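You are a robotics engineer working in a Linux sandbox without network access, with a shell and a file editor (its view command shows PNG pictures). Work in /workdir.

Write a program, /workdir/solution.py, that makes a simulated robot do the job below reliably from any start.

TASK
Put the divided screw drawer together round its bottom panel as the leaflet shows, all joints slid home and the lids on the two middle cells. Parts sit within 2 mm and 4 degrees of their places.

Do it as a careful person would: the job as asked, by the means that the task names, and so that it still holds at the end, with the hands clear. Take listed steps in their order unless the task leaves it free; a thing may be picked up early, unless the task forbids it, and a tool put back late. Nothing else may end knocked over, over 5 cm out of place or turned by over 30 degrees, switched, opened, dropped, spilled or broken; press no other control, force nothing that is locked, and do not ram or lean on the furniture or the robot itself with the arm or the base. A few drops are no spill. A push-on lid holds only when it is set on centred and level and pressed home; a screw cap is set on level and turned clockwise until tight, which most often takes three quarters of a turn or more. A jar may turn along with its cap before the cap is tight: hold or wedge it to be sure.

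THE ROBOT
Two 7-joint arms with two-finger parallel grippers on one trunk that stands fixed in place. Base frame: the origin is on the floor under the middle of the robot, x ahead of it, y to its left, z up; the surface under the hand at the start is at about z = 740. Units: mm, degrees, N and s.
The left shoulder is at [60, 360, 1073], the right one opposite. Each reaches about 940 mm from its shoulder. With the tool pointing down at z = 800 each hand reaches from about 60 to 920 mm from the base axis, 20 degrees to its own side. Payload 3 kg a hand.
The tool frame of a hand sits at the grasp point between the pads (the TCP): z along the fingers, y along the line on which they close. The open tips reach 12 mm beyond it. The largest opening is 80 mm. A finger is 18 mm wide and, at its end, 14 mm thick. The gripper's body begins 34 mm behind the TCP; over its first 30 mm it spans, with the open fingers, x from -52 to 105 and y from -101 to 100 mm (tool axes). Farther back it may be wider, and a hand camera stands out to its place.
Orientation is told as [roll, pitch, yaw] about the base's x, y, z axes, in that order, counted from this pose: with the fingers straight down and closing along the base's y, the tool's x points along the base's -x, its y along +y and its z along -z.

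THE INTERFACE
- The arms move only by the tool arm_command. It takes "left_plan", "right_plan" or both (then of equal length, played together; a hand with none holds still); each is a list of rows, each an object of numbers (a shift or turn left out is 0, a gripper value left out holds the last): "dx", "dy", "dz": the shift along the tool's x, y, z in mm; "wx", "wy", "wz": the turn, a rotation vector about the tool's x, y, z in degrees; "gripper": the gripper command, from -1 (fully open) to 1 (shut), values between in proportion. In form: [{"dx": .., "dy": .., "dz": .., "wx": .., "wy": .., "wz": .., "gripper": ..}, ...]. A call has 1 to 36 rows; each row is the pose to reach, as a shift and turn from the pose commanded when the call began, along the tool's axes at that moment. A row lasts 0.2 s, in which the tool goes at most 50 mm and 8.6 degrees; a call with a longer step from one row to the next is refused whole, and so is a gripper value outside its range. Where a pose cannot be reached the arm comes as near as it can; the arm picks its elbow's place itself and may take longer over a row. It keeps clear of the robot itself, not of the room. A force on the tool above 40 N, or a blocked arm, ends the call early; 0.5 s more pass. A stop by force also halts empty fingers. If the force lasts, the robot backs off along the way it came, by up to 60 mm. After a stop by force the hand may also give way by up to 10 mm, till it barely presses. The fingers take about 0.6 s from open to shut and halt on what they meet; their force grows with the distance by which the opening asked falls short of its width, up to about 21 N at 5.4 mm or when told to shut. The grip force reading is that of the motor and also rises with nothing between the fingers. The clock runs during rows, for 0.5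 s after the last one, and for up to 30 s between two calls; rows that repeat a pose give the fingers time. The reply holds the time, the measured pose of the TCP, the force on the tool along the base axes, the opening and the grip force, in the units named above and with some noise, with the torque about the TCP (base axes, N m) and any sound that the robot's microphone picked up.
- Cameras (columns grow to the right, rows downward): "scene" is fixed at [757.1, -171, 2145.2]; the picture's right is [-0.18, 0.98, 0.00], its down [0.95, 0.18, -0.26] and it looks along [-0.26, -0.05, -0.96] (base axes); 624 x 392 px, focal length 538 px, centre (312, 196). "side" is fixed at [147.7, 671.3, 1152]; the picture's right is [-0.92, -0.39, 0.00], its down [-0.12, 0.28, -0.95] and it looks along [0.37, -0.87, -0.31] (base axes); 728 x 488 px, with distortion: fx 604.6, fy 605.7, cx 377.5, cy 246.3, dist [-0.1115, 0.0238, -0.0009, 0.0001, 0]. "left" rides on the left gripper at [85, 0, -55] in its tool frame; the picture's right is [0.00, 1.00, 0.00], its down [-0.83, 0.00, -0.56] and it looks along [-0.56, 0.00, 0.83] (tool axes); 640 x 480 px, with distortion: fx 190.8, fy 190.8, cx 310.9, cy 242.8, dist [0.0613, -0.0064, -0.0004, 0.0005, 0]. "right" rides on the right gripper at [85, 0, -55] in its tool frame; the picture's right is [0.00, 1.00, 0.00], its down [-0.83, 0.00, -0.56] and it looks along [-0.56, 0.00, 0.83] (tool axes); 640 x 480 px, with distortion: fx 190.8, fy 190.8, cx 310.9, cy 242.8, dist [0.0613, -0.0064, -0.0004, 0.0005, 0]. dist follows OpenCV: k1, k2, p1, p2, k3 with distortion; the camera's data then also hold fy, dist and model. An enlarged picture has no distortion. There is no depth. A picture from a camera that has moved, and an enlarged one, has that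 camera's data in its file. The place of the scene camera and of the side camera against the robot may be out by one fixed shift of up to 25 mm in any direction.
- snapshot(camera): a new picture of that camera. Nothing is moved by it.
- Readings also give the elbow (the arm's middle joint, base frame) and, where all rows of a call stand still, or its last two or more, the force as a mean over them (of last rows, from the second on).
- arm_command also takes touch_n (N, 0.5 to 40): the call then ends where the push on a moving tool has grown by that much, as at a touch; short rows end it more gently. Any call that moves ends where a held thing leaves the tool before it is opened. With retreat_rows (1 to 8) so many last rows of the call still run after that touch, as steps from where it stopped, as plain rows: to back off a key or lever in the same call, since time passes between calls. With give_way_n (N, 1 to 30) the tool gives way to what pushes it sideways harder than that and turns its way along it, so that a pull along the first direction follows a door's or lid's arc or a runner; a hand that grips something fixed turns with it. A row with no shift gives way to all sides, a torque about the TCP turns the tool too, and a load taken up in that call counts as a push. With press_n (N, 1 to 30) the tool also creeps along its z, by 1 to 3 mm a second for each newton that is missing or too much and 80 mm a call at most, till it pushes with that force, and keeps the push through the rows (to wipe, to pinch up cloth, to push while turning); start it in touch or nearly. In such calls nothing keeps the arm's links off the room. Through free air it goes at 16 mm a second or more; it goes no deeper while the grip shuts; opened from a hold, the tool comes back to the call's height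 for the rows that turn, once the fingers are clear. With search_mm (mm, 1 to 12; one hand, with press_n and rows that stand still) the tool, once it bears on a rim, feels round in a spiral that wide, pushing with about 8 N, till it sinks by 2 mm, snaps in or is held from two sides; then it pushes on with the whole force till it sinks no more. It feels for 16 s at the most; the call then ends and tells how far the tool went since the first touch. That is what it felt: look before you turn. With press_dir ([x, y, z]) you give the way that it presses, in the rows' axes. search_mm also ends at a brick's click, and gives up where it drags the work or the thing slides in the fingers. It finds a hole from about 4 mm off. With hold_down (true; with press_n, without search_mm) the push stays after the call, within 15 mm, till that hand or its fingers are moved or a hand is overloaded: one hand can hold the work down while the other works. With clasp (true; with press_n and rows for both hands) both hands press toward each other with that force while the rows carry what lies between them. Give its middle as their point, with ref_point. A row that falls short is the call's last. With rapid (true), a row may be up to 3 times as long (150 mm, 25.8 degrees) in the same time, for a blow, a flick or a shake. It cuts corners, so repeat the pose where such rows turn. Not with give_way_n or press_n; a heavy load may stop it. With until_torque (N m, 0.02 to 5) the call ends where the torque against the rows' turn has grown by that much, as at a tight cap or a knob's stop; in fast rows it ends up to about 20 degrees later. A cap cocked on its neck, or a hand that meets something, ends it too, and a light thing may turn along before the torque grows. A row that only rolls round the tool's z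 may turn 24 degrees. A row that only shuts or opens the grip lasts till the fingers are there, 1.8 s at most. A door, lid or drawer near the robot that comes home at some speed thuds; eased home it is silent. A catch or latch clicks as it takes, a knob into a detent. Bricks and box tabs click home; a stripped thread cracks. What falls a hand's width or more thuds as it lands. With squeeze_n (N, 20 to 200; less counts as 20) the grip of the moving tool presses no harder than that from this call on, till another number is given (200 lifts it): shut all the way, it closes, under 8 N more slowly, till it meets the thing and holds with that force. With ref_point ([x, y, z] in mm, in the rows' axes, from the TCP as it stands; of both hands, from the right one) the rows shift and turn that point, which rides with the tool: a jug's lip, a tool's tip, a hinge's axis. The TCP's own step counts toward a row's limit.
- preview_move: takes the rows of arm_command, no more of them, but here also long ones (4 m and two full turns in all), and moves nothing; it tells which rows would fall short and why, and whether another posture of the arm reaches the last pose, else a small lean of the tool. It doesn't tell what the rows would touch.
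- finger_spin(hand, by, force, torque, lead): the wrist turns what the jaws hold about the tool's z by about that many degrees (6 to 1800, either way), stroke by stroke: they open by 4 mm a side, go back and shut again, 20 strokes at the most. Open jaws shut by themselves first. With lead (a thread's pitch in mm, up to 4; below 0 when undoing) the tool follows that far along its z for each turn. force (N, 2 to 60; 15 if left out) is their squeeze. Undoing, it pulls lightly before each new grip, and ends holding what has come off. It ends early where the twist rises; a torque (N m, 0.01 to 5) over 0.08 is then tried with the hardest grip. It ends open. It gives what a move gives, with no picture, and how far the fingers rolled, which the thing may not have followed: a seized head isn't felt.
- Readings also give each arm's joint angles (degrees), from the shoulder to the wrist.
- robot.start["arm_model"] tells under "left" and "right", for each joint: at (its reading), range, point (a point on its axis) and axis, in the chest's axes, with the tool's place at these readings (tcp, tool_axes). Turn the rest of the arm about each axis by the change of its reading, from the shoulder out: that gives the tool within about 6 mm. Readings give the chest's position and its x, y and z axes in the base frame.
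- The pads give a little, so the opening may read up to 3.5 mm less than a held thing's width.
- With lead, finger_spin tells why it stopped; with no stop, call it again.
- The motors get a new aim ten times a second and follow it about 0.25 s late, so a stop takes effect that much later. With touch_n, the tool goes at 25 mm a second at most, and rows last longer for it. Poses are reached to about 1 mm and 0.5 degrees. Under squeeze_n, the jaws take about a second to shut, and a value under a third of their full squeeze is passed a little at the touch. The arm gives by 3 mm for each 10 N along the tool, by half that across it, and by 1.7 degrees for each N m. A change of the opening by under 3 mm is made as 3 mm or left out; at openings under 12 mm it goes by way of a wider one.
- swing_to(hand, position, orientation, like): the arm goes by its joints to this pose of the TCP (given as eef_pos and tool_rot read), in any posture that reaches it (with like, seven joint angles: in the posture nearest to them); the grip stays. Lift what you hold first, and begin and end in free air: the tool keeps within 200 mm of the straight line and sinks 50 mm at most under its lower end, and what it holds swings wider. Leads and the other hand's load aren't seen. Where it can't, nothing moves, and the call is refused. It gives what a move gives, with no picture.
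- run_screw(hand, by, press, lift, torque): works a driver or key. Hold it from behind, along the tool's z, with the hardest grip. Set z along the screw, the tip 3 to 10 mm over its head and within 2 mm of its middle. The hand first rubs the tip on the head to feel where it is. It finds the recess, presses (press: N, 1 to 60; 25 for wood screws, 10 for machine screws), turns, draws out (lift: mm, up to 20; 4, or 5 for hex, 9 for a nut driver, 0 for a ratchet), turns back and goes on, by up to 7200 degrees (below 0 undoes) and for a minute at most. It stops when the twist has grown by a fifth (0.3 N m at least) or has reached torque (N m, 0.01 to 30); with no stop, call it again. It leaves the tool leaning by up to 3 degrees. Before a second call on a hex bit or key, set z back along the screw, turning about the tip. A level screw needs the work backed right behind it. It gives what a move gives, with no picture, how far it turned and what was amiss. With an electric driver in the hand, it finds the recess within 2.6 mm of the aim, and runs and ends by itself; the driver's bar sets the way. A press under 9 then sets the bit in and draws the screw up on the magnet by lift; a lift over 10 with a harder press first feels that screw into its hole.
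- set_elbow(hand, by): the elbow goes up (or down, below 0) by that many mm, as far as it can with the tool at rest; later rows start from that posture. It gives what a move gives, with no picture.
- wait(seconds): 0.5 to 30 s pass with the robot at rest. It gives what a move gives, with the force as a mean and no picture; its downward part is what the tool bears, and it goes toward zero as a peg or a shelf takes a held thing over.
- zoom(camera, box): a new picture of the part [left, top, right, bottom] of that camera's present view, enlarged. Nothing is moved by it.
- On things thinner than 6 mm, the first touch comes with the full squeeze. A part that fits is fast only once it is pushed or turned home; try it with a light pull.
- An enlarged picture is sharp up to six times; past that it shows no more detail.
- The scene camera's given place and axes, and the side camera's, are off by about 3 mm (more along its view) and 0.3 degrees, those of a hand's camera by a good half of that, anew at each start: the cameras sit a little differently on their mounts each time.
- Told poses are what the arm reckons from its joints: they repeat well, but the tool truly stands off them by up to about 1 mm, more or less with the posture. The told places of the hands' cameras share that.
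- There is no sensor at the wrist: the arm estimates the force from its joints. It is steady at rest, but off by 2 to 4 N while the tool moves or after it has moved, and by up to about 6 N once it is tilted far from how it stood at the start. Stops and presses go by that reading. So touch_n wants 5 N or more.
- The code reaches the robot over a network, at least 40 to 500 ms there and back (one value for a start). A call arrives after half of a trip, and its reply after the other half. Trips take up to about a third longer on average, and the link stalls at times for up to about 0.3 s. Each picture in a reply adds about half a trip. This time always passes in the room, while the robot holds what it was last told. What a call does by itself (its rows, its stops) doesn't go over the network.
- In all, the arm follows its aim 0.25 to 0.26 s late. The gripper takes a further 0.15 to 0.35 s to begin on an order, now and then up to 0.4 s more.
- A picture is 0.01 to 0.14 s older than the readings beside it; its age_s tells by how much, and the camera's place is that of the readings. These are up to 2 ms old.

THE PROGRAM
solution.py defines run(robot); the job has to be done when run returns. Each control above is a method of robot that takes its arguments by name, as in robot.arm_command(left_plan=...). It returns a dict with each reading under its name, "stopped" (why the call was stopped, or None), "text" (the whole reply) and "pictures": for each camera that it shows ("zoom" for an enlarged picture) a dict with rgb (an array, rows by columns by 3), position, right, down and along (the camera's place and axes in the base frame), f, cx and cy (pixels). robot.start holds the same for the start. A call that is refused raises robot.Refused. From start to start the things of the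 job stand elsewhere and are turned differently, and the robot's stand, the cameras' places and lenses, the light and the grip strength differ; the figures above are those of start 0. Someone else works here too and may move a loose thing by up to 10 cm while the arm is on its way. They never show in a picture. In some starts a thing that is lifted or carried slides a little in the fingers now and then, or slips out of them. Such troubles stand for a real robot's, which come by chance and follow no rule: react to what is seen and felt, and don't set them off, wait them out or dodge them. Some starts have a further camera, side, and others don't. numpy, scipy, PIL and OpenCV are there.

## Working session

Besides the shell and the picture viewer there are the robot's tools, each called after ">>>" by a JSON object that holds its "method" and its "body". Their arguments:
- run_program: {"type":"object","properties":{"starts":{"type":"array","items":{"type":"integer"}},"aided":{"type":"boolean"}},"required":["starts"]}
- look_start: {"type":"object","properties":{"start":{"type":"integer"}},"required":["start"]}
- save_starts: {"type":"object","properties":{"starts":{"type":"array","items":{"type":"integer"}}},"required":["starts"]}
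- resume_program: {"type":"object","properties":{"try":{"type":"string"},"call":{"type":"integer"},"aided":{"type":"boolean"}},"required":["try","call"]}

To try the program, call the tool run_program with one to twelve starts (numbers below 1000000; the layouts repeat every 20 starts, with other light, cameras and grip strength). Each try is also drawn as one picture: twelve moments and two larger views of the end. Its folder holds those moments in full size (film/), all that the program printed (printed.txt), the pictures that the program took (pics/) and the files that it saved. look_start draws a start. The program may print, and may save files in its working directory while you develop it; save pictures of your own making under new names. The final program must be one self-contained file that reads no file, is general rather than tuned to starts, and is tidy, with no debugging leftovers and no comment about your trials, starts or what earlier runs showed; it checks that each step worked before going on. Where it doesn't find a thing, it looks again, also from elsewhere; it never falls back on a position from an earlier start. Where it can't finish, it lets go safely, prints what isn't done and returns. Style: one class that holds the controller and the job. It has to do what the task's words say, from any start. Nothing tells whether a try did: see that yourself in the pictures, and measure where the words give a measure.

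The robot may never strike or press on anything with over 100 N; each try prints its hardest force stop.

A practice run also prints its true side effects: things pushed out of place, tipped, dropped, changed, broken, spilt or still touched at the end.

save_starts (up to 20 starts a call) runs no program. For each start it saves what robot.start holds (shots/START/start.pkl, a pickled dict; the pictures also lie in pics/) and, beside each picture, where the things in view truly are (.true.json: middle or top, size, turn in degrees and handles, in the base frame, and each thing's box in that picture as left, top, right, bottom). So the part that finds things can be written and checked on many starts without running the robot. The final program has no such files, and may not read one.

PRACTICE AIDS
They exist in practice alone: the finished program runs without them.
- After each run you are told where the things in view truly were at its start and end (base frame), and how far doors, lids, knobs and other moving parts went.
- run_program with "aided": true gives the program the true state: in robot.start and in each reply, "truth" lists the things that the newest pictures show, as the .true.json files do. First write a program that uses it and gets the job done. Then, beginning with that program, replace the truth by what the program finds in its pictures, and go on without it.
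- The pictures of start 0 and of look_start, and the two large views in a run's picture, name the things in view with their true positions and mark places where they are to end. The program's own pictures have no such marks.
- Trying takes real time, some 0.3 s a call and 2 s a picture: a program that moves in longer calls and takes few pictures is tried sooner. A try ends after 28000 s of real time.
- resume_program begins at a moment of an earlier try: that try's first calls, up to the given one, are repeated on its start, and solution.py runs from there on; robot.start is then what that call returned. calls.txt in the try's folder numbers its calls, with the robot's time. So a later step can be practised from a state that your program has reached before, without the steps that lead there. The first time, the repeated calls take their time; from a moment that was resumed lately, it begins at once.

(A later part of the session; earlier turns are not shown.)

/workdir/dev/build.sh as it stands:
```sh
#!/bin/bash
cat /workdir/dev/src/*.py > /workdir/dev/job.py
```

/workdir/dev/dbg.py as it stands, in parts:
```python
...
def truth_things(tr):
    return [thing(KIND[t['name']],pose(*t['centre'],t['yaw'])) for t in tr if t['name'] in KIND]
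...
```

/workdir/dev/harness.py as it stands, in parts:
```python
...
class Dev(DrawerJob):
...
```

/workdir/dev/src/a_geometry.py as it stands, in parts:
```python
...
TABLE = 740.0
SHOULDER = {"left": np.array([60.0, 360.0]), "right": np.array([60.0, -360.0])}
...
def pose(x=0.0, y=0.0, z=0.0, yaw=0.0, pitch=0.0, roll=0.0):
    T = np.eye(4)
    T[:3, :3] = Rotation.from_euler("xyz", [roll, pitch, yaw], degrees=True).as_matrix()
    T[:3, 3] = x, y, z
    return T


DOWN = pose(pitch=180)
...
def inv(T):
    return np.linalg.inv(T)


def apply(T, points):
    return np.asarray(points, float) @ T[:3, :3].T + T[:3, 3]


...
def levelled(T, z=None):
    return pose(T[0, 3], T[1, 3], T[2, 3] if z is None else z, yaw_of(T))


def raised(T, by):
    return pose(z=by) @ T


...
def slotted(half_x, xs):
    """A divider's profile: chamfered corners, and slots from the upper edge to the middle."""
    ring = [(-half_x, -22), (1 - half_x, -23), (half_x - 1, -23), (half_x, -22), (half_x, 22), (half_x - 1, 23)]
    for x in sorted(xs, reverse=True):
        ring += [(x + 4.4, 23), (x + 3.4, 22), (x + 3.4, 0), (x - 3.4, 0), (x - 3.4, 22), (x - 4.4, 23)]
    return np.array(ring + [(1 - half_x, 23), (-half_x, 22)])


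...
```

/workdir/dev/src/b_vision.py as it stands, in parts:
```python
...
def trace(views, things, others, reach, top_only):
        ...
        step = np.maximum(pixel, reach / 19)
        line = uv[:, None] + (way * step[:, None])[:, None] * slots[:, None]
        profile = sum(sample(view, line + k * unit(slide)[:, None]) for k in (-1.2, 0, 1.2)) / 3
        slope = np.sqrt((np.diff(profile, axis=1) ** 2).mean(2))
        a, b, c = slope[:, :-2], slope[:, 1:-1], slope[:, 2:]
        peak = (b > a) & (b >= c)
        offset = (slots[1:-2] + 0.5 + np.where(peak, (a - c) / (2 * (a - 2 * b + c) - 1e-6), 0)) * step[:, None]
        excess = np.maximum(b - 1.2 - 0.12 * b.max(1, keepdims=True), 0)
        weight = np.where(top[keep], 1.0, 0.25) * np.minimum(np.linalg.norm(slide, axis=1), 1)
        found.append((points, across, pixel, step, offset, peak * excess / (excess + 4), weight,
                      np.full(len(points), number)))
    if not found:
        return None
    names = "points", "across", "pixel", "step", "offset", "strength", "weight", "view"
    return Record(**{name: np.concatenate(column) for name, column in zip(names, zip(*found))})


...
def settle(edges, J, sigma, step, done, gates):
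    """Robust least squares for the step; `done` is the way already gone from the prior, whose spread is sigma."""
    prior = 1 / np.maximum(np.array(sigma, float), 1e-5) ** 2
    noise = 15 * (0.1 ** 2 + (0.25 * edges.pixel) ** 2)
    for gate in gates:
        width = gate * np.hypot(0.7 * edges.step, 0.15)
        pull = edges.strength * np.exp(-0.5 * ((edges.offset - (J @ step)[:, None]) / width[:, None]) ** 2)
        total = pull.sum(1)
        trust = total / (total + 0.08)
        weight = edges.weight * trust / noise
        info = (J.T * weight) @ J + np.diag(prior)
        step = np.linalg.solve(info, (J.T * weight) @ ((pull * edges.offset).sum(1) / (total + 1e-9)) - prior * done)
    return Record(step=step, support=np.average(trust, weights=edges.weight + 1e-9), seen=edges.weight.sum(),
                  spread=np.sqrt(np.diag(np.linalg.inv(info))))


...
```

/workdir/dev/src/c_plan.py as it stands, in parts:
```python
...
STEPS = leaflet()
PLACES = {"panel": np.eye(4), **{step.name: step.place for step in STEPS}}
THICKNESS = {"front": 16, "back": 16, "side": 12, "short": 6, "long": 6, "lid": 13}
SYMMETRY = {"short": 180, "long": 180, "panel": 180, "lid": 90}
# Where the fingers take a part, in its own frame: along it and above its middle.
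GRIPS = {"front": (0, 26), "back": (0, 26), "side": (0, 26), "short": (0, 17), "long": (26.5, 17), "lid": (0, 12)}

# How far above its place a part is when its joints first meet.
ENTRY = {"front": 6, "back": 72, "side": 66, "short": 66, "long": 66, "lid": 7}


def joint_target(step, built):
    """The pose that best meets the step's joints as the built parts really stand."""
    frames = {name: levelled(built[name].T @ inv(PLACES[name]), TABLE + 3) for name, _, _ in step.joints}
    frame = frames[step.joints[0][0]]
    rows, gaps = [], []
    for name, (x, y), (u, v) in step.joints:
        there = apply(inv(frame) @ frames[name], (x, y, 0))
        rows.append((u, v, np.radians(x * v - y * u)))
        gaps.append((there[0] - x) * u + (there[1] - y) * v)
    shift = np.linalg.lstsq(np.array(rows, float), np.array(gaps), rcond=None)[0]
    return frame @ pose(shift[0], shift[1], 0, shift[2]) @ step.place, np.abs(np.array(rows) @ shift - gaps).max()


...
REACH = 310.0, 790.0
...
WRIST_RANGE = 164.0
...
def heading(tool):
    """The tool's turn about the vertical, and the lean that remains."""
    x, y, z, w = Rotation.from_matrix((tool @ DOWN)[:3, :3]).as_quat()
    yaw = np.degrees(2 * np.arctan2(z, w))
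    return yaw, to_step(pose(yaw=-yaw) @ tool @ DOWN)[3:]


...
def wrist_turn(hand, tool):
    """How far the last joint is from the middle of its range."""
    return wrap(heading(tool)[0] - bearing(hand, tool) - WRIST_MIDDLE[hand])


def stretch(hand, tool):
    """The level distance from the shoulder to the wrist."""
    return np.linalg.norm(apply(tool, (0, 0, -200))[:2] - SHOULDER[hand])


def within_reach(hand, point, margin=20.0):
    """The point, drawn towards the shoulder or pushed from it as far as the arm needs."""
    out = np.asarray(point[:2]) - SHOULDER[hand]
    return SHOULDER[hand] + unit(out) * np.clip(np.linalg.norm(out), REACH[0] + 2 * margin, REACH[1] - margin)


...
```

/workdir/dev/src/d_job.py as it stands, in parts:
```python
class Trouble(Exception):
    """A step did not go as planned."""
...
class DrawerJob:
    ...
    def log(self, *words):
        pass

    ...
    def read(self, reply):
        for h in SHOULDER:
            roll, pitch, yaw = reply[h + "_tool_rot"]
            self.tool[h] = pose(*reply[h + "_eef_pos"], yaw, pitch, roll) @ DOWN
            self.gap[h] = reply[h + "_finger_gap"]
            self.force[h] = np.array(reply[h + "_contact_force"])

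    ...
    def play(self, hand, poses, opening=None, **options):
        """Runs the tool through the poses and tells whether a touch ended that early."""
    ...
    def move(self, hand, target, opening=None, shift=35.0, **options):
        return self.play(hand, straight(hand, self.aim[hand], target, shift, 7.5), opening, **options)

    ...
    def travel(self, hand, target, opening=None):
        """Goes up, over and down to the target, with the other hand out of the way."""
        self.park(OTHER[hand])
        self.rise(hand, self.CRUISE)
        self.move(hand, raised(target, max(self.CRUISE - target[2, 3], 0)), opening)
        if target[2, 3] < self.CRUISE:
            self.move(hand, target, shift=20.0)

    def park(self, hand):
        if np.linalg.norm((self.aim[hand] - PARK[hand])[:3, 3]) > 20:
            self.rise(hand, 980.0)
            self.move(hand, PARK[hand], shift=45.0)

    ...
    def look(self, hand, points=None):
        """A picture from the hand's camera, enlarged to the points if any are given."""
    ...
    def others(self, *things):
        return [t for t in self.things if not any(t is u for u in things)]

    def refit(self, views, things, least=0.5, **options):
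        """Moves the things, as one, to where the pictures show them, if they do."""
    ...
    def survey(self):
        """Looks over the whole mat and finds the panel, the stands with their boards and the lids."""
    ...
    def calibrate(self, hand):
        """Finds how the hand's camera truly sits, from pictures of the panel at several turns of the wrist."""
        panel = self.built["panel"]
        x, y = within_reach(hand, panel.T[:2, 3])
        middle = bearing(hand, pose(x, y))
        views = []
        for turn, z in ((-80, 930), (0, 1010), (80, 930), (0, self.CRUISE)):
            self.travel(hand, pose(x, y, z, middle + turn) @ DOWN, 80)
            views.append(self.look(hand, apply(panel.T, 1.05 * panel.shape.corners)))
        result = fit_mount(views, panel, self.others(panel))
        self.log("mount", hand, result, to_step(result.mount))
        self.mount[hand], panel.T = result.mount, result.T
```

View /workdir/pics/a.png

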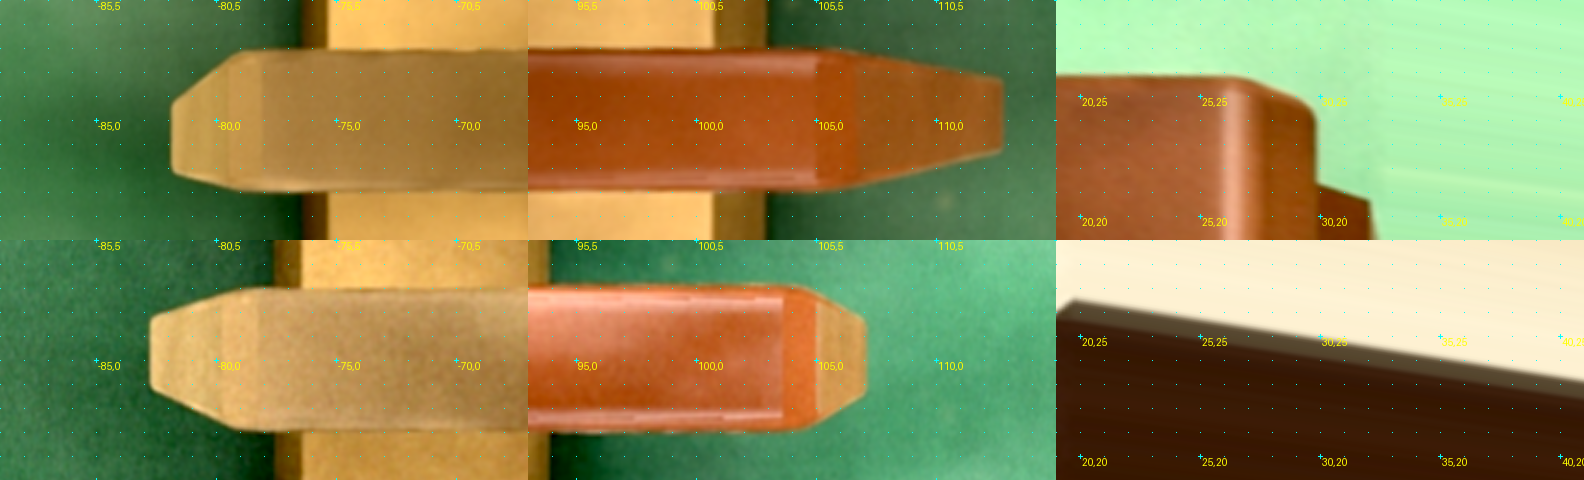

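```bash
cd /workdir/dev && python3 - <<'E'
s=open('src/a_geometry.py').read()
s=s.replace('''    ring = [(-half_x, -22), (1 - half_x, -23), (half_x - 1, -23), (half_x, -22), (half_x, 22), (half_x - 1, 23)]''','''    end, flat = half_x, half_x - 1.3
    ring = [(-end, -21.7), (-flat, -23), (flat, -23), (end, -21.7), (end, 21.7), (flat, 23)]''')
s=s.replace("[(1 - half_x, 23), (-half_x, 22)]","[(-flat, 23), (-end, 21.7)]")
open('src/a_geometry.py','w').write(s)
s=open('src/b_vision.py').read()
s=s.replace("weight = np.where(top[keep], 1.0, 0.25) * np.minimum(np.linalg.norm(slide, axis=1), 1)","""aloft = (f1 * f2 < 0)[keep] & (points[:, 2] > TABLE + 30)
        weight = np.where(aloft, 1.0, np.where(top[keep], 0.7, 0.2)) * np.minimum(np.linalg.norm(slide, axis=1), 1)""")
s=s.replace("peak * excess / (excess + 4)","peak * excess / (excess + 6)").replace("total + 0.08","total + 0.06")
open('src/b_vision.py','w').write(s)
s=open('src/c_plan.py').read()
s=s.replace('''"side": (0, 26), "short": (0, 17), "long": (26.5, 17)''','''"side": (10, 26), "short": (10, 17), "long": (34, 17)''')
s=s.replace('''"side": 66, "short"''','''"side": 72, "short"''')
open('src/c_plan.py','w').write(s)
s=open('src/d_job.py').read()
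i=s.index("        for turn, z in ((-80"); j=s.index("            views.append(self.look(hand, apply(panel.T")
s=s[:i]+'''        for turn, aside, z in ((-80, 0, 930), (0, -110, 960), (0, 110, 960), (80, 0, 930), (0, 0, self.CRUISE)):
            self.travel(hand, pose(x, y, z, middle) @ pose(0, aside, 0, turn) @ DOWN, 80)
'''+s[j:]
s+='''
    def look_at_drawer(self, hand):
        """Measures each built part from above."""
        parts = list(self.built.values())
        x, y = within_reach(hand, self.built["panel"].T[:2, 3])
        self.travel(hand, pose(x, y, 960, heading(self.aim[hand])[0]) @ DOWN, 80)
        view = self.look(hand, np.concatenate([apply(t.T, t.shape.corners[1::2]) for t in parts]))
        self.refit([view], parts, window=(3, 3, 0, 0, 0, 1.5))
        for name, t in self.built.items():
            self.refit([view], [t], sigma=(1, 1, 0, 0, 0, 0.7), window=(1.5, 1.5, 0, 0, 0, 1))
            self.log("   ", name, inv(self.built["panel"].T @ PLACES[name]) @ t.T)

    # ------------------------------------------------------------ picking up

    def choose_grip(self, part, place):
        """The hand, the part's pose in it and the part's turn at its place that suit the arms best."""
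        options = []
        along, up = GRIPS[part.kind]
        period = SYMMETRY.get(part.kind, 360)
        for hand, flip, turn in product(SHOULDER, range(0, 360, min(period, 180)), range(0, 360, period)):
            grip = inv(pose(yaw=flip) @ pose(-along, 0, up) @ DOWN)
            tools = [T @ inv(grip) for T in (part.T, place @ pose(yaw=turn))]
            twist = [abs(wrist_turn(hand, T)) for T in tools]
            spans = [stretch(hand, T) for T in tools]
            if max(twist) < WRIST_RANGE - 8 and REACH[0] < min(spans) and max(spans) < REACH[1]:
                options.append((max(twist) + 0.2 * sum(twist) + 0.4 * sum(spans), hand, grip, turn))
        if not options:
            raise Trouble("no hand reaches both the part and its place")
        return min(options, key=lambda option: option[0])[1:]

    def pick(self, hand, part, grip):
        opening = THICKNESS[part.kind] + 16
        over = raised(part.T @ inv(grip), 125) @ pose(part.shape.half[0] - 27 - 85 - GRIPS[part.kind][0])
        over[:2, 3] = within_reach(hand, over[:2, 3], 0)
        self.travel(hand, over, opening)
        view = self.look(hand, apply(part.T, part.shape.corners[1::2] + np.sign(part.shape.corners[1::2]) * (6, 6, 0)))
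        if not self.refit([view], [part], window=(5, 5, 0, 0, 0, 2.5)):
            raise Trouble("the part is not where it was")
        self.move(hand, raised(part.T @ inv(grip), 45), shift=25.0)
        if self.move(hand, part.T @ inv(grip), shift=5.0, touch_n=12):
            raise Trouble("the fingers met something on their way down")
        self.grip(hand, 0)
        if abs(self.gap[hand] - THICKNESS[part.kind] + 0.5) > 3:
            raise Trouble("the fingers did not close on the part")
        self.held = Record(hand=hand, part=part, grip=inv(self.tool[hand]) @ part.T)
        self.log("picked", self.held.grip @ inv(grip))
        self.close_look()
        self.move(hand, raised(self.aim[hand], 24), shift=6.0)

    def close_look(self, window=(3, 0, 2, 0, 2, 0)):
        """Measures how the part sits in the fingers; the pictures also show what lies below it."""
        held = self.held
        hand, part, tool = held.hand, held.part, self.tool[held.hand]
        part.T = tool @ held.grip
        if part.kind == "lid":
            spans = [((45, -36, 20), (-20, 36, 10))]
        else:
            spans = [((99, 0, -6), (40, 0, -6)), ((60, 0, -6), (-90, 0, -6))]
        views = [self.look(hand, apply(tool, span)) for span in spans]
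        if not self.refit(views, [part], sigma=(3, 0.7, 3, 0.1, 2, 2 if part.kind == "lid" else 0.4), window=window,
                          frame=tool, top_only=False):
            raise Trouble("the part in the fingers is not seen")
        held.grip = inv(tool) @ part.T
        return views

    # ------------------------------------------------------------ fitting

    def misfit(self, place):
        """Where the held part's two lower corners are, seen from where they should be."""
        held = self.held
        x, _, z = held.part.shape.half
        corners = np.array([(-x, 0, -z), (x, 0, -z)])
        return apply(inv(place) @ self.tool[held.hand] @ held.grip, corners) - corners

    def align(self, place, slack):
        """Brings the held part to the place. The arm ends each approach a little off, so it approaches anew
        until the readings are good: first in turn, then in position."""
        hand, length = self.held.hand, 2 * self.held.part.shape.half[0]
        nudge = np.zeros(4)

        def goal(away):
            x, y, _, yaw = nudge + away
            return place @ pose(x, y, away[2], yaw) @ inv(self.held.grip)

        self.move(hand, goal(np.zeros(4)), shift=4.0)
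        for attempt in range(12):
            a, b = self.misfit(place)
            if abs(b[1] - a[1]) < slack * (1 + attempt / 8):
                break
            nudge[3] -= np.degrees((b[1] - a[1]) / length) / (attempt + 3)
            self.play(hand, [goal(np.array([0, 0, 0, (-1) ** attempt * (1.2 + 0.17 * attempt)]))] * 2
                      + [goal(np.zeros(4))])
        for attempt in range(12):
            off = self.misfit(place).mean(0)
            if np.hypot(off[0] / 3, off[1]) < 0.6 * slack * (1 + attempt / 8):
                break
            nudge[:2] -= off[:2] / (attempt + 3)
            away = goal(np.zeros(4))
            away[:2, 3] += (2.3 + 0.13 * attempt) * (-1) ** np.array([attempt, attempt // 2])
            self.play(hand, [away] * 2 + [goal(np.zeros(4))])
        self.log("aligned", self.misfit(place).ravel())

    def fit_in(self, step, turn):
        held = self.held
        hand, kind = held.hand, step.kind

        def place():
            target, strain = joint_target(step, self.built)
            self.log("target", target, "strain", strain)
            return target @ pose(*BIAS.get(step.name, (0, 0))) @ pose(yaw=turn)

        self.travel(hand, raised(place(), ENTRY[kind] + 25) @ inv(held.grip))
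        views = self.close_look((8, 0, 8, 0, 5, 0))
        if kind == "lid":
            views = [self.look(hand, apply(self.built["panel"].T, list(product((-90, 90), (-70, 70), (60,)))))]
        self.refit(views, list(self.built.values()), window=(3, 3, 0, 0, 0, 1.5), sigma=(3, 3, 0.5, 0, 0, 2))
        self.move(hand, raised(place(), ENTRY[kind] + 4) @ inv(held.grip), shift=10.0)
        views = self.close_look()
        if kind == "lid":
            views = [self.look(hand, apply(self.built["panel"].T, list(product((-60, 60), (-60, 60), (50,)))))]
        self.refit(views, list(self.built.values()), sigma=(1, 1, 0.5, 0, 0, 0.5))
        for name in {name for name, _, _ in step.joints}:
            self.refit(views, [self.built[name]], sigma=(0.15, 0.15, 0, 0, 0, 0.07))
        target = place()
        self.align(raised(target, ENTRY[kind] + 2.5), 0.2 if kind in ("short", "long") else 0.3)
        touched = self.move(hand, raised(self.aim[hand], -min(9, ENTRY[kind])), shift=1.5, touch_n=6)
        self.log("entered", touched, self.misfit(target).ravel())
        self.close_look()
        self.log("entered", touched, self.misfit(target).ravel())
        if touched:
            raise Trouble("blocked")
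        touched = self.move(hand, raised(self.aim[hand], -self.misfit(target)[:, 2].mean() - 4), shift=3.0, touch_n=10)
        self.log("down", touched, self.misfit(target).ravel())
        self.close_look()
        self.log("down", touched, self.misfit(target).ravel())
        if self.misfit(target)[:, 2].max() > 2:
            raise Trouble("not home")
        part, self.held = held.part, None
        part.T = levelled(part.T @ pose(yaw=-turn), target[2, 3])
        self.built[step.name] = part
        self.move(hand, raised(self.aim[hand], self.tool[hand][2, 3] - self.aim[hand][2, 3]))
        self.grip(hand, THICKNESS[kind] + 10)
        self.move(hand, raised(self.aim[hand], 40), shift=10.0)

    def do_step(self, step):
        self.log("=====", step.name)
        part = next(t for t in self.others(*self.built.values()) if t.kind == step.kind)
        hand, grip, turn = self.choose_grip(part, joint_target(step, self.built)[0])
        self.pick(hand, part, grip)
        self.fit_in(step, turn)
        self.look_at_drawer(hand)
'''
open('src/d_job.py','w').write(s)
s=open('src/c_plan.py').read()
s=s.replace('''

def joint_target''','''
# A little to the safe side of edges that have no lead-in, along and through the part.
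BIAS = {"front": (0, -0.3), "back": (0, -0.2), "left side": (-0.3, -0.1), "right side": (0.3, -0.1)}


def joint_target''')
open('src/c_plan.py','w').write(s)
E
./build.sh; cat > /workdir/solution.py <<'E'
import sys; sys.path.insert(0,'/workdir/dev')
from harness import *
def run(robot):
    j=Dev(robot)
    j.survey()
    j.park('right'); j.robot.snapshot(camera='scene')
    j.things=truth_things(j.truth); j.built['panel']=[t for t in j.things if t.kind=='panel'][0]
    for h in ('left','right'):
        j.calibrate(h); j.log(j.built['panel'].T)
    try:
        for step in STEPS: j.do_step(step)
        j.park('left'); j.park('right')
    except Trouble as e:
        print(step.name,e); j.log('TROUBLE',e)
E
```

```text
(no output)
```

>>> {"method": "run_program", "body": {"starts": [5,7,18], "aided": true}}

```text
start 5: the program ran to its end; ended at 134 s after 96 calls; force stops 0; side effects: dr side0 is still touched; picture: runs/011_start5/film.png
truly, at the start (base frame, mm): drawer bottom panel middle [539.0, -165.0, 743.0], turned -157.0 degrees; walnut drawer front middle [635.0, -526.0, 784.0], turned -93.0 degrees; drawer back middle [693.0, -529.0, 784.0], turned 87.0 degrees; dovetailed drawer side middle [541.0, 121.0, 784.0], turned 98.0 degrees; long divider middle [519.0, -519.0, 771.0], turned -93.0 degrees; walnut cell lid middle [359.0, -99.0, 752.0], turned 13.0 degrees; dovetailed drawer side middle [598.0, 129.0, 784.0], turned 98.0 degrees; long divider middle [577.0, -522.0, 771.0], turned -93.0 degrees; walnut cell lid middle [356.0, -355.0, 752.0], turned 93.0 degrees; short divider middle [369.0, 96.0, 771.0], turned -82.0 degrees; short divider middle [426.0, 104.0, 771.0], turned -82.0 degrees; short divider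 middle [483.0, 113.0, 771.0], turned -82.0 degrees; five-slot stand middle [483.0, 113.0, 752.0], turned -82.0 degrees; screw drawer leaflet middle [836.0, -121.0, 873.0], turned -87.0 degrees; four-slot stand middle [606.0, -524.0, 752.0], turned -93.0 degrees
truly, at the end (base frame, mm): drawer bottom panel middle [539.0, -165.0, 743.0], turned -157.0 degrees; walnut drawer front middle [505.0, -87.0, 776.0], turned -157.0 degrees; drawer back middle [691.0, -529.0, 784.0], turned 87.0 degrees; dovetailed drawer side middle [639.0, -123.0, 782.0], turned 113.0 degrees; long divider middle [517.0, -519.0, 771.0], turned -93.0 degrees; walnut cell lid middle [359.0, -99.0, 752.0], turned 13.0 degrees; dovetailed drawer side middle [598.0, 129.0, 784.0], turned 98.0 degrees; long divider middle [575.0, -522.0, 771.0], turned -93.0 degrees; walnut cell lid middle [356.0, -355.0, 752.0], turned 93.0 degrees; short divider middle [368.0, 96.0, 771.0], turned -82.0 degrees; short divider middle [426.0, 104.0, 771.0], turned -82.0 degrees; short divider middle [483.0, 113.0, 771.0], turned -82.0 degrees; screw drawer leaflet middle [836.0, -121.0, 873.0], turned -87.0 degrees; five-slot stand middle [483.0, 113.0, 752.0], turned -82.0 degrees; four-slot stand middle [604.0, -524.0, 752.0], turned -93.0 degrees
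left side not home

start 7: the program ran to its end; ended at 185 s after 125 calls; force stops 0; side effects: dr side1 is still touched; picture: runs/011_start7/film.png
truly, at the start (base frame, mm): drawer bottom panel middle [527.0, -54.0, 743.0], turned 97.0 degrees; walnut drawer front middle [579.0, -390.0, 784.0], turned -110.0 degrees; drawer back middle [634.0, -410.0, 784.0], turned 70.0 degrees; dovetailed drawer side middle [585.0, 229.0, 784.0], turned 110.0 degrees; long divider middle [470.0, -351.0, 771.0], turned -110.0 degrees; walnut cell lid middle [356.0, -90.0, 752.0], turned -120.0 degrees; dovetailed drawer side middle [640.0, 249.0, 784.0], turned 110.0 degrees; long divider middle [525.0, -370.0, 771.0], turned -110.0 degrees; walnut cell lid middle [340.0, -206.0, 752.0], turned 11.0 degrees; short divider middle [422.0, 169.0, 771.0], turned -70.0 degrees; short divider middle [476.0, 189.0, 771.0], turned -70.0 degrees; short divider middle [531.0, 209.0, 771.0], turned -70.0 degrees; screw drawer leaflet middle [865.0, -175.0, 873.0], turned -91.0 degrees; five-slot stand middle [531.0, 209.0, 752.0], turned -70.0 degrees; four-slot stand middle [552.0, -380.0, 752.0], turned -110.0 degrees
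truly, at the end (base frame, mm): drawer bottom panel middle [527.0, -54.0, 743.0], turned 97.0 degrees; walnut drawer front middle [612.0, -43.0, 776.0], turned 97.0 degrees; drawer back middle [634.0, -410.0, 784.0], turned 70.0 degrees; dovetailed drawer side middle [541.0, -162.0, 776.0], turned 7.0 degrees; long divider middle [470.0, -351.0, 771.0], turned -110.0 degrees; walnut cell lid middle [356.0, -90.0, 752.0], turned -120.0 degrees; dovetailed drawer side middle [515.0, 55.0, 846.0], turned -173.0 degrees; long divider middle [525.0, -370.0, 771.0], turned -110.0 degrees; walnut cell lid middle [340.0, -206.0, 752.0], turned 11.0 degrees; short divider middle [421.0, 168.0, 771.0], turned -70.0 degrees; short divider middle [475.0, 188.0, 771.0], turned -70.0 degrees; short divider middle [530.0, 208.0, 771.0], turned -70.0 degrees; five-slot stand middle [530.0, 208.0, 752.0], turned -70.0 degrees; four-slot stand middle [552.0, -380.0, 752.0], turned -110.0 degrees; screw drawer leaflet middle [865.0, -175.0, 873.0], turned -91.0 degrees
right side blocked

start 18: the program ran to its end; ended at 391 s after 265 calls; force stops 0; side effects: dr short2 is still touched; picture: runs/011_start18/film.png
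truly, at the start (base frame, mm): drawer bottom panel middle [540.0, -143.0, 743.0], turned -114.0 degrees; walnut drawer front middle [587.0, -529.0, 784.0], turned -96.0 degrees; drawer back middle [645.0, -536.0, 784.0], turned 84.0 degrees; dovetailed drawer side middle [555.0, 121.0, 784.0], turned 94.0 degrees; long divider middle [472.0, -516.0, 771.0], turned -96.0 degrees; walnut cell lid middle [342.0, -104.0, 752.0], turned -86.0 degrees; dovetailed drawer side middle [613.0, 125.0, 784.0], turned 94.0 degrees; long divider middle [530.0, -523.0, 771.0], turned -96.0 degrees; walnut cell lid middle [323.0, -421.0, 752.0], turned 103.0 degrees; short divider middle [381.0, 109.0, 771.0], turned -86.0 degrees; short divider middle [439.0, 113.0, 771.0], turned -86.0 degrees; short divider middle [497.0, 117.0, 771.0], turned -86.0 degrees; five-slot stand middle [497.0, 117.0, 752.0], turned -86.0 degrees; screw drawer leaflet middle [802.0, -149.0, 873.0], turned -89.0 degrees; four-slot stand middle [559.0, -526.0, 752.0], turned -96.0 degrees; backer insert middle [558.0, 655.0, 760.0], turned -86.0 degrees
truly, at the end (base frame, mm): drawer bottom panel middle [540.0, -143.0, 743.0], turned -114.0 degrees; walnut drawer front middle [463.0, -109.0, 776.0], turned -113.0 degrees; drawer back middle [620.0, -178.0, 776.0], turned 67.0 degrees; dovetailed drawer side middle [585.0, -44.0, 776.0], turned 156.0 degrees; long divider middle [472.0, -516.0, 771.0], turned -96.0 degrees; walnut cell lid middle [342.0, -104.0, 752.0], turned -86.0 degrees; dovetailed drawer side middle [498.0, -244.0, 776.0], turned -24.0 degrees; long divider middle [530.0, -523.0, 771.0], turned -96.0 degrees; walnut cell lid middle [323.0, -421.0, 752.0], turned 103.0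 degrees; short divider middle [563.0, -95.0, 769.0], turned -24.0 degrees; short divider middle [542.0, -144.0, 769.0], turned -24.0 degrees; short divider middle [501.0, 117.0, 771.0], turned -86.0 degrees; five-slot stand middle [501.0, 117.0, 752.0], turned -86.0 degrees; clamp board middle [450.0, 655.0, 747.0], turned -90.0 degrees; screw drawer leaflet middle [802.0, -149.0, 873.0], turned -89.0 degrees
short divider 3 the part in the fingers is not seen
```

```bash
cd /workdir && cat > dev/brief.sh <<'E'
#!/bin/bash
# brief log: drop moves without stops
grep -vE "^   #[0-9]+ view" $1/log.txt | sed -E 's/ T \[[^]]*\]//; s/: the force on the tool changed.*/ TOUCH/; s/ sd \[.*//; s/ +/ /g; s/-0\. /0 /g; s/ 0\. / 0 /g' | cut -c1-190
E
chmod +x dev/brief.sh; dev/brief.sh runs/011_start18 | grep -E "^(mount|=====|picked|aligned|entered|down|target| [a-z]|TROUBLE)" | head -120
```

```text
mount left sup 0.93 n2637 step [ 0 0 0 0 0 0. 0 0 0.01 0 0. 0 ]
mount right sup 0.93 n2630 step [ 0 0. 0 0 0 0. 0.01 -0.03 0 -0.01 0 -0.01]
===== front
picked (-0.41 -0.01 0.30 | y-0.03 p-0.00 r-0.10)
target (462.21 -110.38 776.00 | y-113.63 p0.00 r0.00) strain 0.00
target (462.43 -110.32 776.00 | y-113.66 p0.00 r0.00) strain 0.00
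target (462.53 -110.09 776.00 | y-113.65 p0.00 r0.00) strain 0.00
aligned [-0.07 -0.4 0.42 -0.07 0 -0.51]
entered False [-0.09 -0.62 2.62 -0.09 -0.67 1.69]
entered False [ 0.51 -0.5 2.5 0.51 -0.19 1.69]
down True [ 0.39 -0.45 0.2 0.39 0.31 -0.61]
down True [ 0.08 -0.36 0.02 0.08 0 -0.25]
 panel (0.00 0.00 0.00 | y-0.00 p0.00 r-0.00)
 front (0.27 -0.14 -0.15 | y0.15 p-0.00 r-0.00)
===== left side
picked (0.97 -1.03 1.79 | y0.22 p0.50 r0.00)
target (583.12 -43.87 776.00 | y156.49 p0.00 r0.00) strain 0.00
target (583.05 -44.06 776.00 | y156.39 p0.00 r0.00) strain 0.00
target (582.92 -43.76 776.00 | y156.38 p0.00 r0.00) strain 0.00
aligned [-0.33 0.24 2.69 -0.33 0.19 2.57]
entered False [-0.57 -0.19 68.49 -0.57 -0.25 68.37]
entered False [-0.52 -0.06 67.91 -0.53 0.12 68.22]
down True [-1.48 0.89 -1.05 -1.48 1.07 -0.45]
down True [-2.35 0.65 -0.21 -2.36 0.42 -0.27]
 panel (-0.00 0.00 0.00 | y-0.00 p0.00 r-0.00)
 front (0.02 -0.05 -0.15 | y0.07 p-0.00 r-0.00)
 left side (-0.95 -0.03 0.41 | y0.13 p-0.00 r0.00)
===== right side
picked (-0.90 1.30 0.09 | y0.02 p-0.30 r-0.20)
target (496.11 -243.53 776.00 | y-23.70 p0.00 r0.00) strain 0.00
target (496.47 -244.00 776.00 | y-23.58 p0.00 r0.00) strain 0.00
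target (496.61 -244.12 776.00 | y-23.57 p0.00 r0.00) strain 0.00
aligned [-0.12 0.09 -0.66 -0.12 -0.16 -0.69]
entered False [ 0.43 0.07 64.82 0.43 -0.18 65.07]
entered False [-0.14 0.07 64.97 -0.14 -0.04 64.7 ]
down False [ 0.42 -0.09 -1.01 0.42 0.09 -1.56]
down False [ 1.46 0.22 -0.42 1.46 0.06 -0.62]
 panel (0.00 0.00 -0.00 | y0.00 p0.00 r-0.00)
 front (-0.13 0.20 -0.15 | y0.12 p-0.00 r-0.00)
 left side (-1.07 0.18 0.41 | y0.13 p-0.00 r0.00)
 right side (2.19 0.40 0.27 | y0.04 p0.00 r-0.00)
===== back
picked (-0.92 0.34 0.30 | y-0.09 p0.10 r-0.20)
target (618.74 -178.16 776.00 | y66.64 p0.00 r0.00) strain 0.24
target (618.48 -178.37 776.00 | y66.66 p0.00 r0.00) strain 0.24
target (618.63 -178.74 776.00 | y66.63 p0.00 r0.00) strain 0.24
aligned [ 0.06 -0.11 -0.52 0.06 -0.41 -0.07]
entered False [ 0.32 -0.43 65.18 0.32 -0.3 65.63]
entered False [ 0.63 -0.37 65.65 0.63 -0.09 65.69]
down False [ 0.41 -1.01 0.35 0.41 -0.73 0.39]
down False [ 0.5 -1.27 -0.37 0.5 -0.76 0.02]
 panel (-0.00 0.00 0.00 | y-0.00 p0.00 r0.00)
 front (-0.50 0.05 -0.15 | y0.17 p-0.00 r-0.00)
 left side (-1.21 -0.28 0.41 | y0.08 p-0.00 r0.00)
 right side (2.37 0.35 0.27 | y0.09 p0.00 r-0.00)
 back (0.29 -3.00 0.47 | y0.41 p0.00 r0.00)
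===== short divider 1
picked (0.73 -1.33 -0.80 | y0.03 p0.30 r0.00)
target (562.09 -95.86 769.00 | y-23.77 p0.00 r0.00) strain 1.36
target (562.33 -95.45 769.00 | y-23.91 p0.00 r0.00) strain 1.36
target (562.44 -95.53 769.00 | y-23.94 p0.00 r0.00) strain 1.35
aligned [ 0.11 -0.06 -0.37 0.11 -0.02 0.69]
entered False [ 0.01 -0.45 58.83 0.01 -0.12 59.89]
entered False [ 0.07 -0.11 58.47 0.06 0.17 59.52]
down True [ 0.83 -0.1 -0.63 0.82 0.18 0.42]
down True [ 0.65 -0.14 -0.59 0.65 0.02 -0.31]
 panel (-0.00 -0.00 0.00 | y0.00 p0.00 r0.00)
 front (-0.52 0.13 -0.15 | y0.16 p-0.00 r-0.00)
 left side (-1.05 -0.40 0.41 | y0.07 p-0.00 r0.00)
 right side (2.14 0.38 0.27 | y0.07 p0.00 r-0.00)
 back (0.38 -2.77 0.47 | y0.41 p0.00 r-0.00)
 short divider 1 (1.87 0.28 0.81 | y-0.09 p-0.00 r-0.00)
===== short divider 2
picked (1.42 -0.84 -1.91 | y-0.14 p0.40 r0.10)
target (541.26 -143.84 769.00 | y-23.84 p0.00 r0.00) strain 1.32
target (541.02 -144.10 769.00 | y-23.86 p0.00 r0.00) strain 1.32
target (540.97 -144.08 769.00 | y-23.85 p0.00 r0.00) strain 1.30
aligned [ 0.33 -0.25 -0.8 0.33 0.04 -0.01]
entered False [ 0.94 0.06 58.82 0.94 0.08 59.34]
entered False [ 1.16 0.17 58.68 1.15 0.24 59.35]
down False [ 1.35 -0.51 -0.52 1.35 -0.44 0.15]
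down False [ 2.08 -0.52 -0.81 2.08 -0.28 -0.39]
 panel (-0.00 0.00 0.00 | y-0.00 p0.00 r0.00)
 front (-0.42 0.10 -0.15 | y0.14 p-0.00 r-0.00)
 left side (-1.02 -0.37 0.41 | y0.08 p-0.00 r0.00)
 right side (2.13 0.39 0.27 | y0.07 p0.00 r-0.00)
 back (0.39 -2.82 0.47 | y0.36 p0.00 r-0.00)
 short divider 1 (1.90 0.26 0.81 | y-0.09 p-0.00 r-0.00)
 short divider 2 (1.80 0.15 0.65 | y0.01 p-0.00 r-0.00)
===== short divider 3
picked (-2.09 4.06 -2.11 | y-0.10 p-0.00 r-0.20)
TROUBLE the part in the fingers is not seen
```

```bash
cd /workdir && dev/brief.sh runs/011_start18 | tail -12; echo; dev/brief.sh runs/011_start7 | tail -32
```

```text
===== short divider 3
 #256 arm_c l t374 [541.2, -144.8, 979.3] [-0.1, -0.1, -23.7] F [0.8, 0.7, -0.4] g 79.7 
 #257 arm_c l t378 [399.5, 559.6, 1056.6] [-0.3, -0.1, 0.2] F [-0.8, 0.5, 0.1] g 79.7 
 #258 arm_c r t383 [498.9, 148.3, 912.7] [-0.1, 0.3, 93.7] F [-1.2, -2.8, 0.4] g 22.0 
 #259 arm_c r t384 [498.8, 148.5, 911.4] [-0.2, 0.0, 93.7] F [-1.3, -2.9, 0.8] g 22.0 
fit ['short'] sup 0.91 n307 step [ 0.94 0.58 0 0. 0 -0.2 ]
 #261 arm_c r t386 [502.1, 104.8, 830.5] [-0.2, 0.0, 93.7] F [-2.4, -1.6, 0.8] g 22.0 
 #262 arm_c r t389 [502.5, 104.4, 786.0] [-0.2, 0.0, 93.7] F [-1.7, -1.4, 0.8] g 22.0 {'touch_n': 12} 
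 #263 arm_c r t390 [502.5, 104.3, 785.9] [-0.2, 0.0, 93.7] F [-1.8, -1.4, 0.6] g 5.6 
picked (-2.09 4.06 -2.11 | y-0.10 p-0.00 r-0.20)
fit ['short'] sup 0.40 n196 step [ 0.69 2.06 -3.32 0.02 0.15 0.21]
TROUBLE the part in the fingers is not seen

fit ['side'] sup 0.91 n360 step [-0.97 1.21 0 0 0 0.11]
 #102 arm_c l t158 [635.6, 256.2, 854.6] [0.0, 0.3, -70.2] F [-0.3, -0.4, 1.1] g 27.8 
 #103 arm_c l t160 [635.0, 256.9, 808.7] [0.0, 0.3, -70.2] F [-1.6, 0.5, 3.0] g 27.8 {'touch_n': 12} 
 #104 arm_c l t162 [635.4, 256.9, 808.9] [0.1, 0.3, -70.1] F [0.0, 0.6, 2.8] g 11.8 
picked (0.04 0.40 -1.10 | y-0.21 p-0.30 r0.10)
fit ['side'] sup 0.75 n437 step [ 0.56 -1.2 0.48 -0.35 0.88 0.27]
 #107 arm_c l t164 [634.7, 256.3, 833.3] [0.0, 0.3, -70.2] F [0.8, 0.0, -0.9] g 11.8 
target (513.18 53.12 776.00 | y-172.93 p0.00 r0.00) strain 0.00
 #108 arm_c l t166 [635.1, 256.8, 914.4] [0.0, 0.3, -70.2] F [-0.2, 0.7, -0.2] g 11.8 
 #109 arm_c l t169 [502.2, 53.0, 914.4] [-0.2, -0.2, 6.9] F [0.4, 0.8, 1.8] g 11.8 
 #110 arm_c l t170 [502.1, 52.6, 896.9] [-0.2, -0.2, 6.9] F [0.0, 0.2, 1.1] g 11.8 
fit ['side'] sup 0.75 n479 step [ 0.71 0.38 0.32 -0.17 0.26 0.01]
fit ['panel', 'front', 'side'] sup 0.92 n272 step [ 0.21 -0.51 -0.01 0 0 -0.05]
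target (513.75 53.40 776.00 | y-172.97 p0.00 r0.00) strain 0.00
 #113 arm_c l t173 [503.5, 52.8, 876.8] [-0.5, -0.8, 6.9] F [-1.1, 0.4, 1.2] g 11.8 
fit ['side'] sup 0.74 n478 step [0 -0.13 0.29 -0.14 0.08 0.09]
fit ['panel', 'front', 'side'] sup 0.92 n215 step [ 0.27 -0.05 0.1 0 0 -0.04]
fit ['front'] sup 0.91 n103 step [0 0 0. 0 0 0.01]
target (513.83 53.67 776.00 | y-173.01 p0.00 r0.00) strain 0.00
 #116 arm_c l t174 [503.5, 52.5, 875.2] [-0.5, -0.8, 6.9] F [-1.1, -0.1, 1.0] g 11.8 
 #117 arm_c l t176 [503.6, 52.6, 875.7] [-0.5, -0.8, 7.1] F [0.1, -0.5, 0.2] g 11.8 
 #118 arm_c l t177 [504.1, 53.2, 876.0] [-0.5, -0.8, 7.1] F [0.1, 0.4, -0.8] g 11.8 
 #119 arm_c l t178 [504.2, 53.3, 875.6] [-0.5, -0.8, 7.1] F [-0.2, 0.7, 0.0] g 11.8 
 #120 arm_c l t180 [504.5, 52.8, 876.0] [-0.5, -0.8, 7.1] F [0.7, 0.3, -0.2] g 11.8 
 #121 arm_c l t181 [504.9, 53.6, 875.0] [-0.5, -0.8, 7.2] F [-0.3, -1.1, -0.1] g 11.8 
 #122 arm_c l t182 [504.8, 53.2, 876.0] [-0.5, -0.8, 7.1] F [0.3, -0.8, 0.2] g 11.8 
aligned [ 0.14 0.07 -0.69 0.14 -0.12 -0.34]
 #123 arm_c l t184 [505.2, 53.0, 870.9] [-0.3, -1.0, 7.1] F [-1.0, -0.7, 1.0] g 11.8 {'touch_n': 6} stopped in row 6 (left hand) TOUCH
entered True [-0.45 0.1 69.03 -0.45 -0.09 68.8 ]
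fit ['side'] sup 0.75 n476 step [-0.12 0.32 -0.21 -0.02 -0.14 -0.12]
entered True [-0.71 -0.44 69.46 -0.71 -0.28 68.83]
TROUBLE blocked
```

```bash
cd /workdir && dev/brief.sh runs/011_start18 | awk '/===== front/,/===== right side/' | grep -E "#|aligned|down|entered" | cut -c1-140;  grep -E "39[0-9]\.[0-9], [-]?[56][0-9][0-9]\.|40[0-9]\.[0-9], [-]?[56][0-9][0-9]\." runs/011_start18/log.txt | cut -c1-80
```

```text
 #35 arm_c r t64 [584.6, -544.6, 935.4] [0.2, -0.2, 84.0] F [-0.7, 0.1, -0.1] g 31.6 
 #37 arm_c r t66 [586.3, -530.8, 854.8] [-0.1, 0.1, 83.3] F [-1.3, -0.5, 0.8] g 31.6 
 #38 arm_c r t69 [587.0, -531.0, 810.3] [-0.1, 0.0, 83.4] F [-0.4, -0.8, 2.7] g 31.6 {'touch_n': 12} 
 #39 arm_c r t70 [587.1, -531.1, 810.3] [-0.1, 0.0, 83.5] F [0.0, -0.8, 2.4] g 15.8 
 #42 arm_c r t73 [586.6, -531.6, 833.2] [-0.1, 0.0, 83.4] F [-0.4, -0.8, -1.4] g 15.8 
 #43 arm_c r t74 [586.6, -530.7, 914.6] [0.0, 0.0, 83.4] F [-0.4, -1.9, -1.4] g 15.8 
 #44 arm_c r t78 [461.9, -111.4, 914.3] [0.0, 0.2, 66.5] F [-1.7, -1.5, -2.3] g 15.8 
 #45 arm_c r t80 [462.2, -112.2, 833.6] [-0.1, 0.2, 66.5] F [-1.8, -1.6, -1.3] g 15.8 
 #48 arm_c r t82 [461.4, -111.5, 812.7] [0.0, 0.2, 66.5] F [-1.4, -1.5, -1.2] g 15.8 
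 #51 arm_c r t84 [462.5, -111.7, 810.8] [-0.1, 0.2, 66.5] F [-1.0, -1.7, -0.8] g 15.8 
 #52 arm_c r t85 [462.3, -112.0, 810.4] [-0.1, -0.3, 66.5] F [-2.0, -2.5, -1.4] g 15.8 
 #53 arm_c r t86 [462.4, -112.1, 810.5] [0.0, -0.2, 66.0] F [-1.6, -0.7, -1.8] g 15.8 
 #54 arm_c r t88 [462.3, -112.1, 810.6] [0.0, -0.2, 66.4] F [-1.7, -1.8, -1.8] g 15.8 
 #55 arm_c r t89 [461.9, -111.3, 810.8] [0.0, -0.2, 66.5] F [-1.0, -1.3, -1.8] g 15.8 
aligned [-0.07 -0.4 0.42 -0.07 0 -0.51]
 #56 arm_c r t90 [461.5, -111.1, 804.5] [0.0, -0.2, 66.4] F [-1.5, -2.0, -0.2] g 15.8 {'touch_n': 6} 
entered False [-0.09 -0.62 2.62 -0.09 -0.67 1.69]
entered False [ 0.51 -0.5 2.5 0.51 -0.19 1.69]
 #59 arm_c r t93 [461.8, -111.1, 802.2] [0.0, -0.2, 66.5] F [-2.5, -2.0, 2.0] g 15.8 {'touch_n': 10} stopped in row 3 (right hand) TOUCH
down True [ 0.39 -0.45 0.2 0.39 0.31 -0.61]
down True [ 0.08 -0.36 0.02 0.08 0 -0.25]
 #62 arm_c r t95 [461.8, -111.1, 802.2] [0.0, -0.3, 66.5] F [-2.2, -1.4, 1.6] g 15.8 
 #63 arm_c r t96 [461.9, -110.9, 802.2] [0.0, 0.2, 66.5] F [-2.1, -1.9, 2.4] g 26.0 
 #64 arm_c r t98 [461.8, -111.6, 841.9] [0.0, 0.2, 66.5] F [-0.6, -1.1, 0.2] g 26.0 
 #65 arm_c r t99 [461.8, -111.6, 914.8] [-0.1, 0.0, 66.5] F [-2.7, -2.4, 0.6] g 26.0 
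 #66 arm_c r t101 [540.7, -144.5, 960.0] [0.1, 0.1, 66.6] F [-1.7, -0.7, 0.4] g 79.7 
 #68 arm_c r t102 [540.1, -144.3, 979.7] [0.0, 0.1, 66.6] F [-1.5, -2.3, -0.8] g 79.7 
 #69 arm_c r t106 [400.0, -599.5, 1059.5] [0.0, -0.1, -0.1] F [-2.2, -1.6, 0.8] g 79.7 
 #70 arm_c l t110 [559.0, 90.5, 936.1] [-0.1, -0.4, -86.1] F [-0.7, 1.5, -0.5] g 27.9 
 #72 arm_c l t113 [555.4, 129.6, 857.2] [0.1, -0.5, -86.0] F [0.1, 0.1, -0.8] g 27.9 
 #73 arm_c l t115 [555.4, 129.9, 811.8] [0.0, -0.5, -85.9] F [0.3, 0.9, 1.0] g 27.9 {'touch_n': 12} 
 #74 arm_c l t117 [555.2, 129.8, 811.8] [0.0, -0.5, -86.0] F [-0.5, 0.8, 1.0] g 11.8 
 #77 arm_c l t119 [555.2, 129.4, 835.7] [0.1, -0.5, -85.9] F [1.2, 1.4, -1.7] g 11.8 
 #78 arm_c l t121 [554.8, 130.0, 917.0] [0.0, -0.4, -85.9] F [-0.1, 1.2, -1.0] g 11.8 
 #79 arm_c l t124 [576.6, -40.2, 917.8] [0.2, -1.7, -23.5] F [0.2, 2.0, -0.5] g 11.8 
 #80 arm_c l t124 [576.7, -40.6, 904.0] [0.2, -1.7, -23.2] F [0.4, 1.2, 0.1] g 11.8 
 #83 arm_c l t127 [578.0, -40.6, 882.9] [0.2, -1.7, -23.2] F [-0.5, 0.5, 0.1] g 11.8 
 #86 arm_c l t129 [577.7, -40.8, 881.4] [0.2, -1.7, -23.2] F [-0.3, 0.2, 0.4] g 11.8 
 #87 arm_c l t130 [577.6, -40.5, 881.4] [0.1, -1.6, -23.2] F [0.7, 1.8, 0.1] g 11.8 
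 #88 arm_c l t131 [577.4, -40.5, 881.4] [0.1, -1.6, -23.7] F [0.5, 0.8, -2.3] g 11.8 
 #89 arm_c l t133 [577.3, -40.7, 881.1] [0.1, -1.5, -23.5] F [1.5, 1.9, -0.4] g 11.8 
 #90 arm_c l t134 [576.9, -40.3, 881.4] [0.1, -1.6, -23.5] F [0.2, 1.3, -1.1] g 11.8 
 #91 arm_c l t135 [577.1, -39.7, 880.8] [0.1, -1.5, -23.5] F [-0.8, 1.7, -1.5] g 11.8 
 #92 arm_c l t137 [576.7, -40.1, 881.5] [0.1, -1.6, -23.5] F [-0.1, 0.3, -1.3] g 11.8 
 #93 arm_c l t138 [576.2, -39.8, 881.4] [0.1, -1.6, -23.5] F [-0.4, 0.8, -0.8] g 11.8 
aligned [-0.33 0.24 2.69 -0.33 0.19 2.57]
 #94 arm_c l t140 [576.6, -39.5, 872.7] [0.1, -1.6, -23.5] F [-0.5, 1.2, -0.3] g 11.8 {'touch_n': 6} 
entered False [-0.57 -0.19 68.49 -0.57 -0.25 68.37]
entered False [-0.52 -0.06 67.91 -0.53 0.12 68.22]
 #97 arm_c l t147 [577.2, -40.8, 803.9] [0.1, -1.5, -23.5] F [0.0, 1.9, 1.2] g 11.8 {'touch_n': 10} stopped in row 25 (left hand) TOUCH
down True [-1.48 0.89 -1.05 -1.48 1.07 -0.45]
down True [-2.35 0.65 -0.21 -2.36 0.42 -0.27]
 #100 arm_c l t149 [576.5, -40.1, 803.8] [0.1, -1.5, -23.5] F [-0.1, 1.1, 1.0] g 11.8 
 #101 arm_c l t150 [576.5, -40.1, 803.8] [0.1, -1.5, -23.5] F [-0.3, 1.0, 1.1] g 21.7 
 #102 arm_c l t152 [576.4, -39.9, 843.5] [0.1, -1.5, -23.5] F [-0.2, 0.3, -0.5] g 21.7 
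 #103 arm_c l t153 [576.3, -39.3, 914.2] [0.1, -1.4, -23.5] F [0.7, 1.1, -1.0] g 21.7 
 #104 arm_c l t155 [540.7, -144.0, 959.9] [-0.4, -0.2, -23.4] F [0.3, 1.6, -1.1] g 80.0 
   #1 arm_c r t2 [398.5, -600.4, 1059.8] [0.2, -0.1, 0.1] F [-2.4, -1.7, 0.8] T 
   #6 arm_c l t11 [399.9, 560.3, 1059.9] [-0.1, 0.0, 0.0] F [0.1, 0.2, 1.0] T [-
   #11 arm_c r t18 [399.6, -600.0, 1059.2] [0.2, 0.0, 0.1] F [-2.7, -1.5, -0.6] 
   #24 arm_c l t43 [400.5, 559.1, 1060.1] [-0.2, -0.1, 0.1] F [-0.1, 1.4, 0.9] T
   #69 arm_c r t106 [400.0, -599.5, 1059.5] [0.0, -0.1, -0.1] F [-2.2, -1.6, 0.8
   #107 arm_c l t161 [399.0, 559.4, 1057.3] [-0.7, -0.2, 0.2] F [0.1, 1.5, 0.3] 
   #173 arm_c r t259 [399.0, -600.4, 1059.8] [0.1, -0.4, -0.4] F [-0.3, 0.0, -1.
   #257 arm_c l t378 [399.5, 559.6, 1056.6] [-0.3, -0.1, 0.2] F [-0.8, 0.5, 0.1]
```

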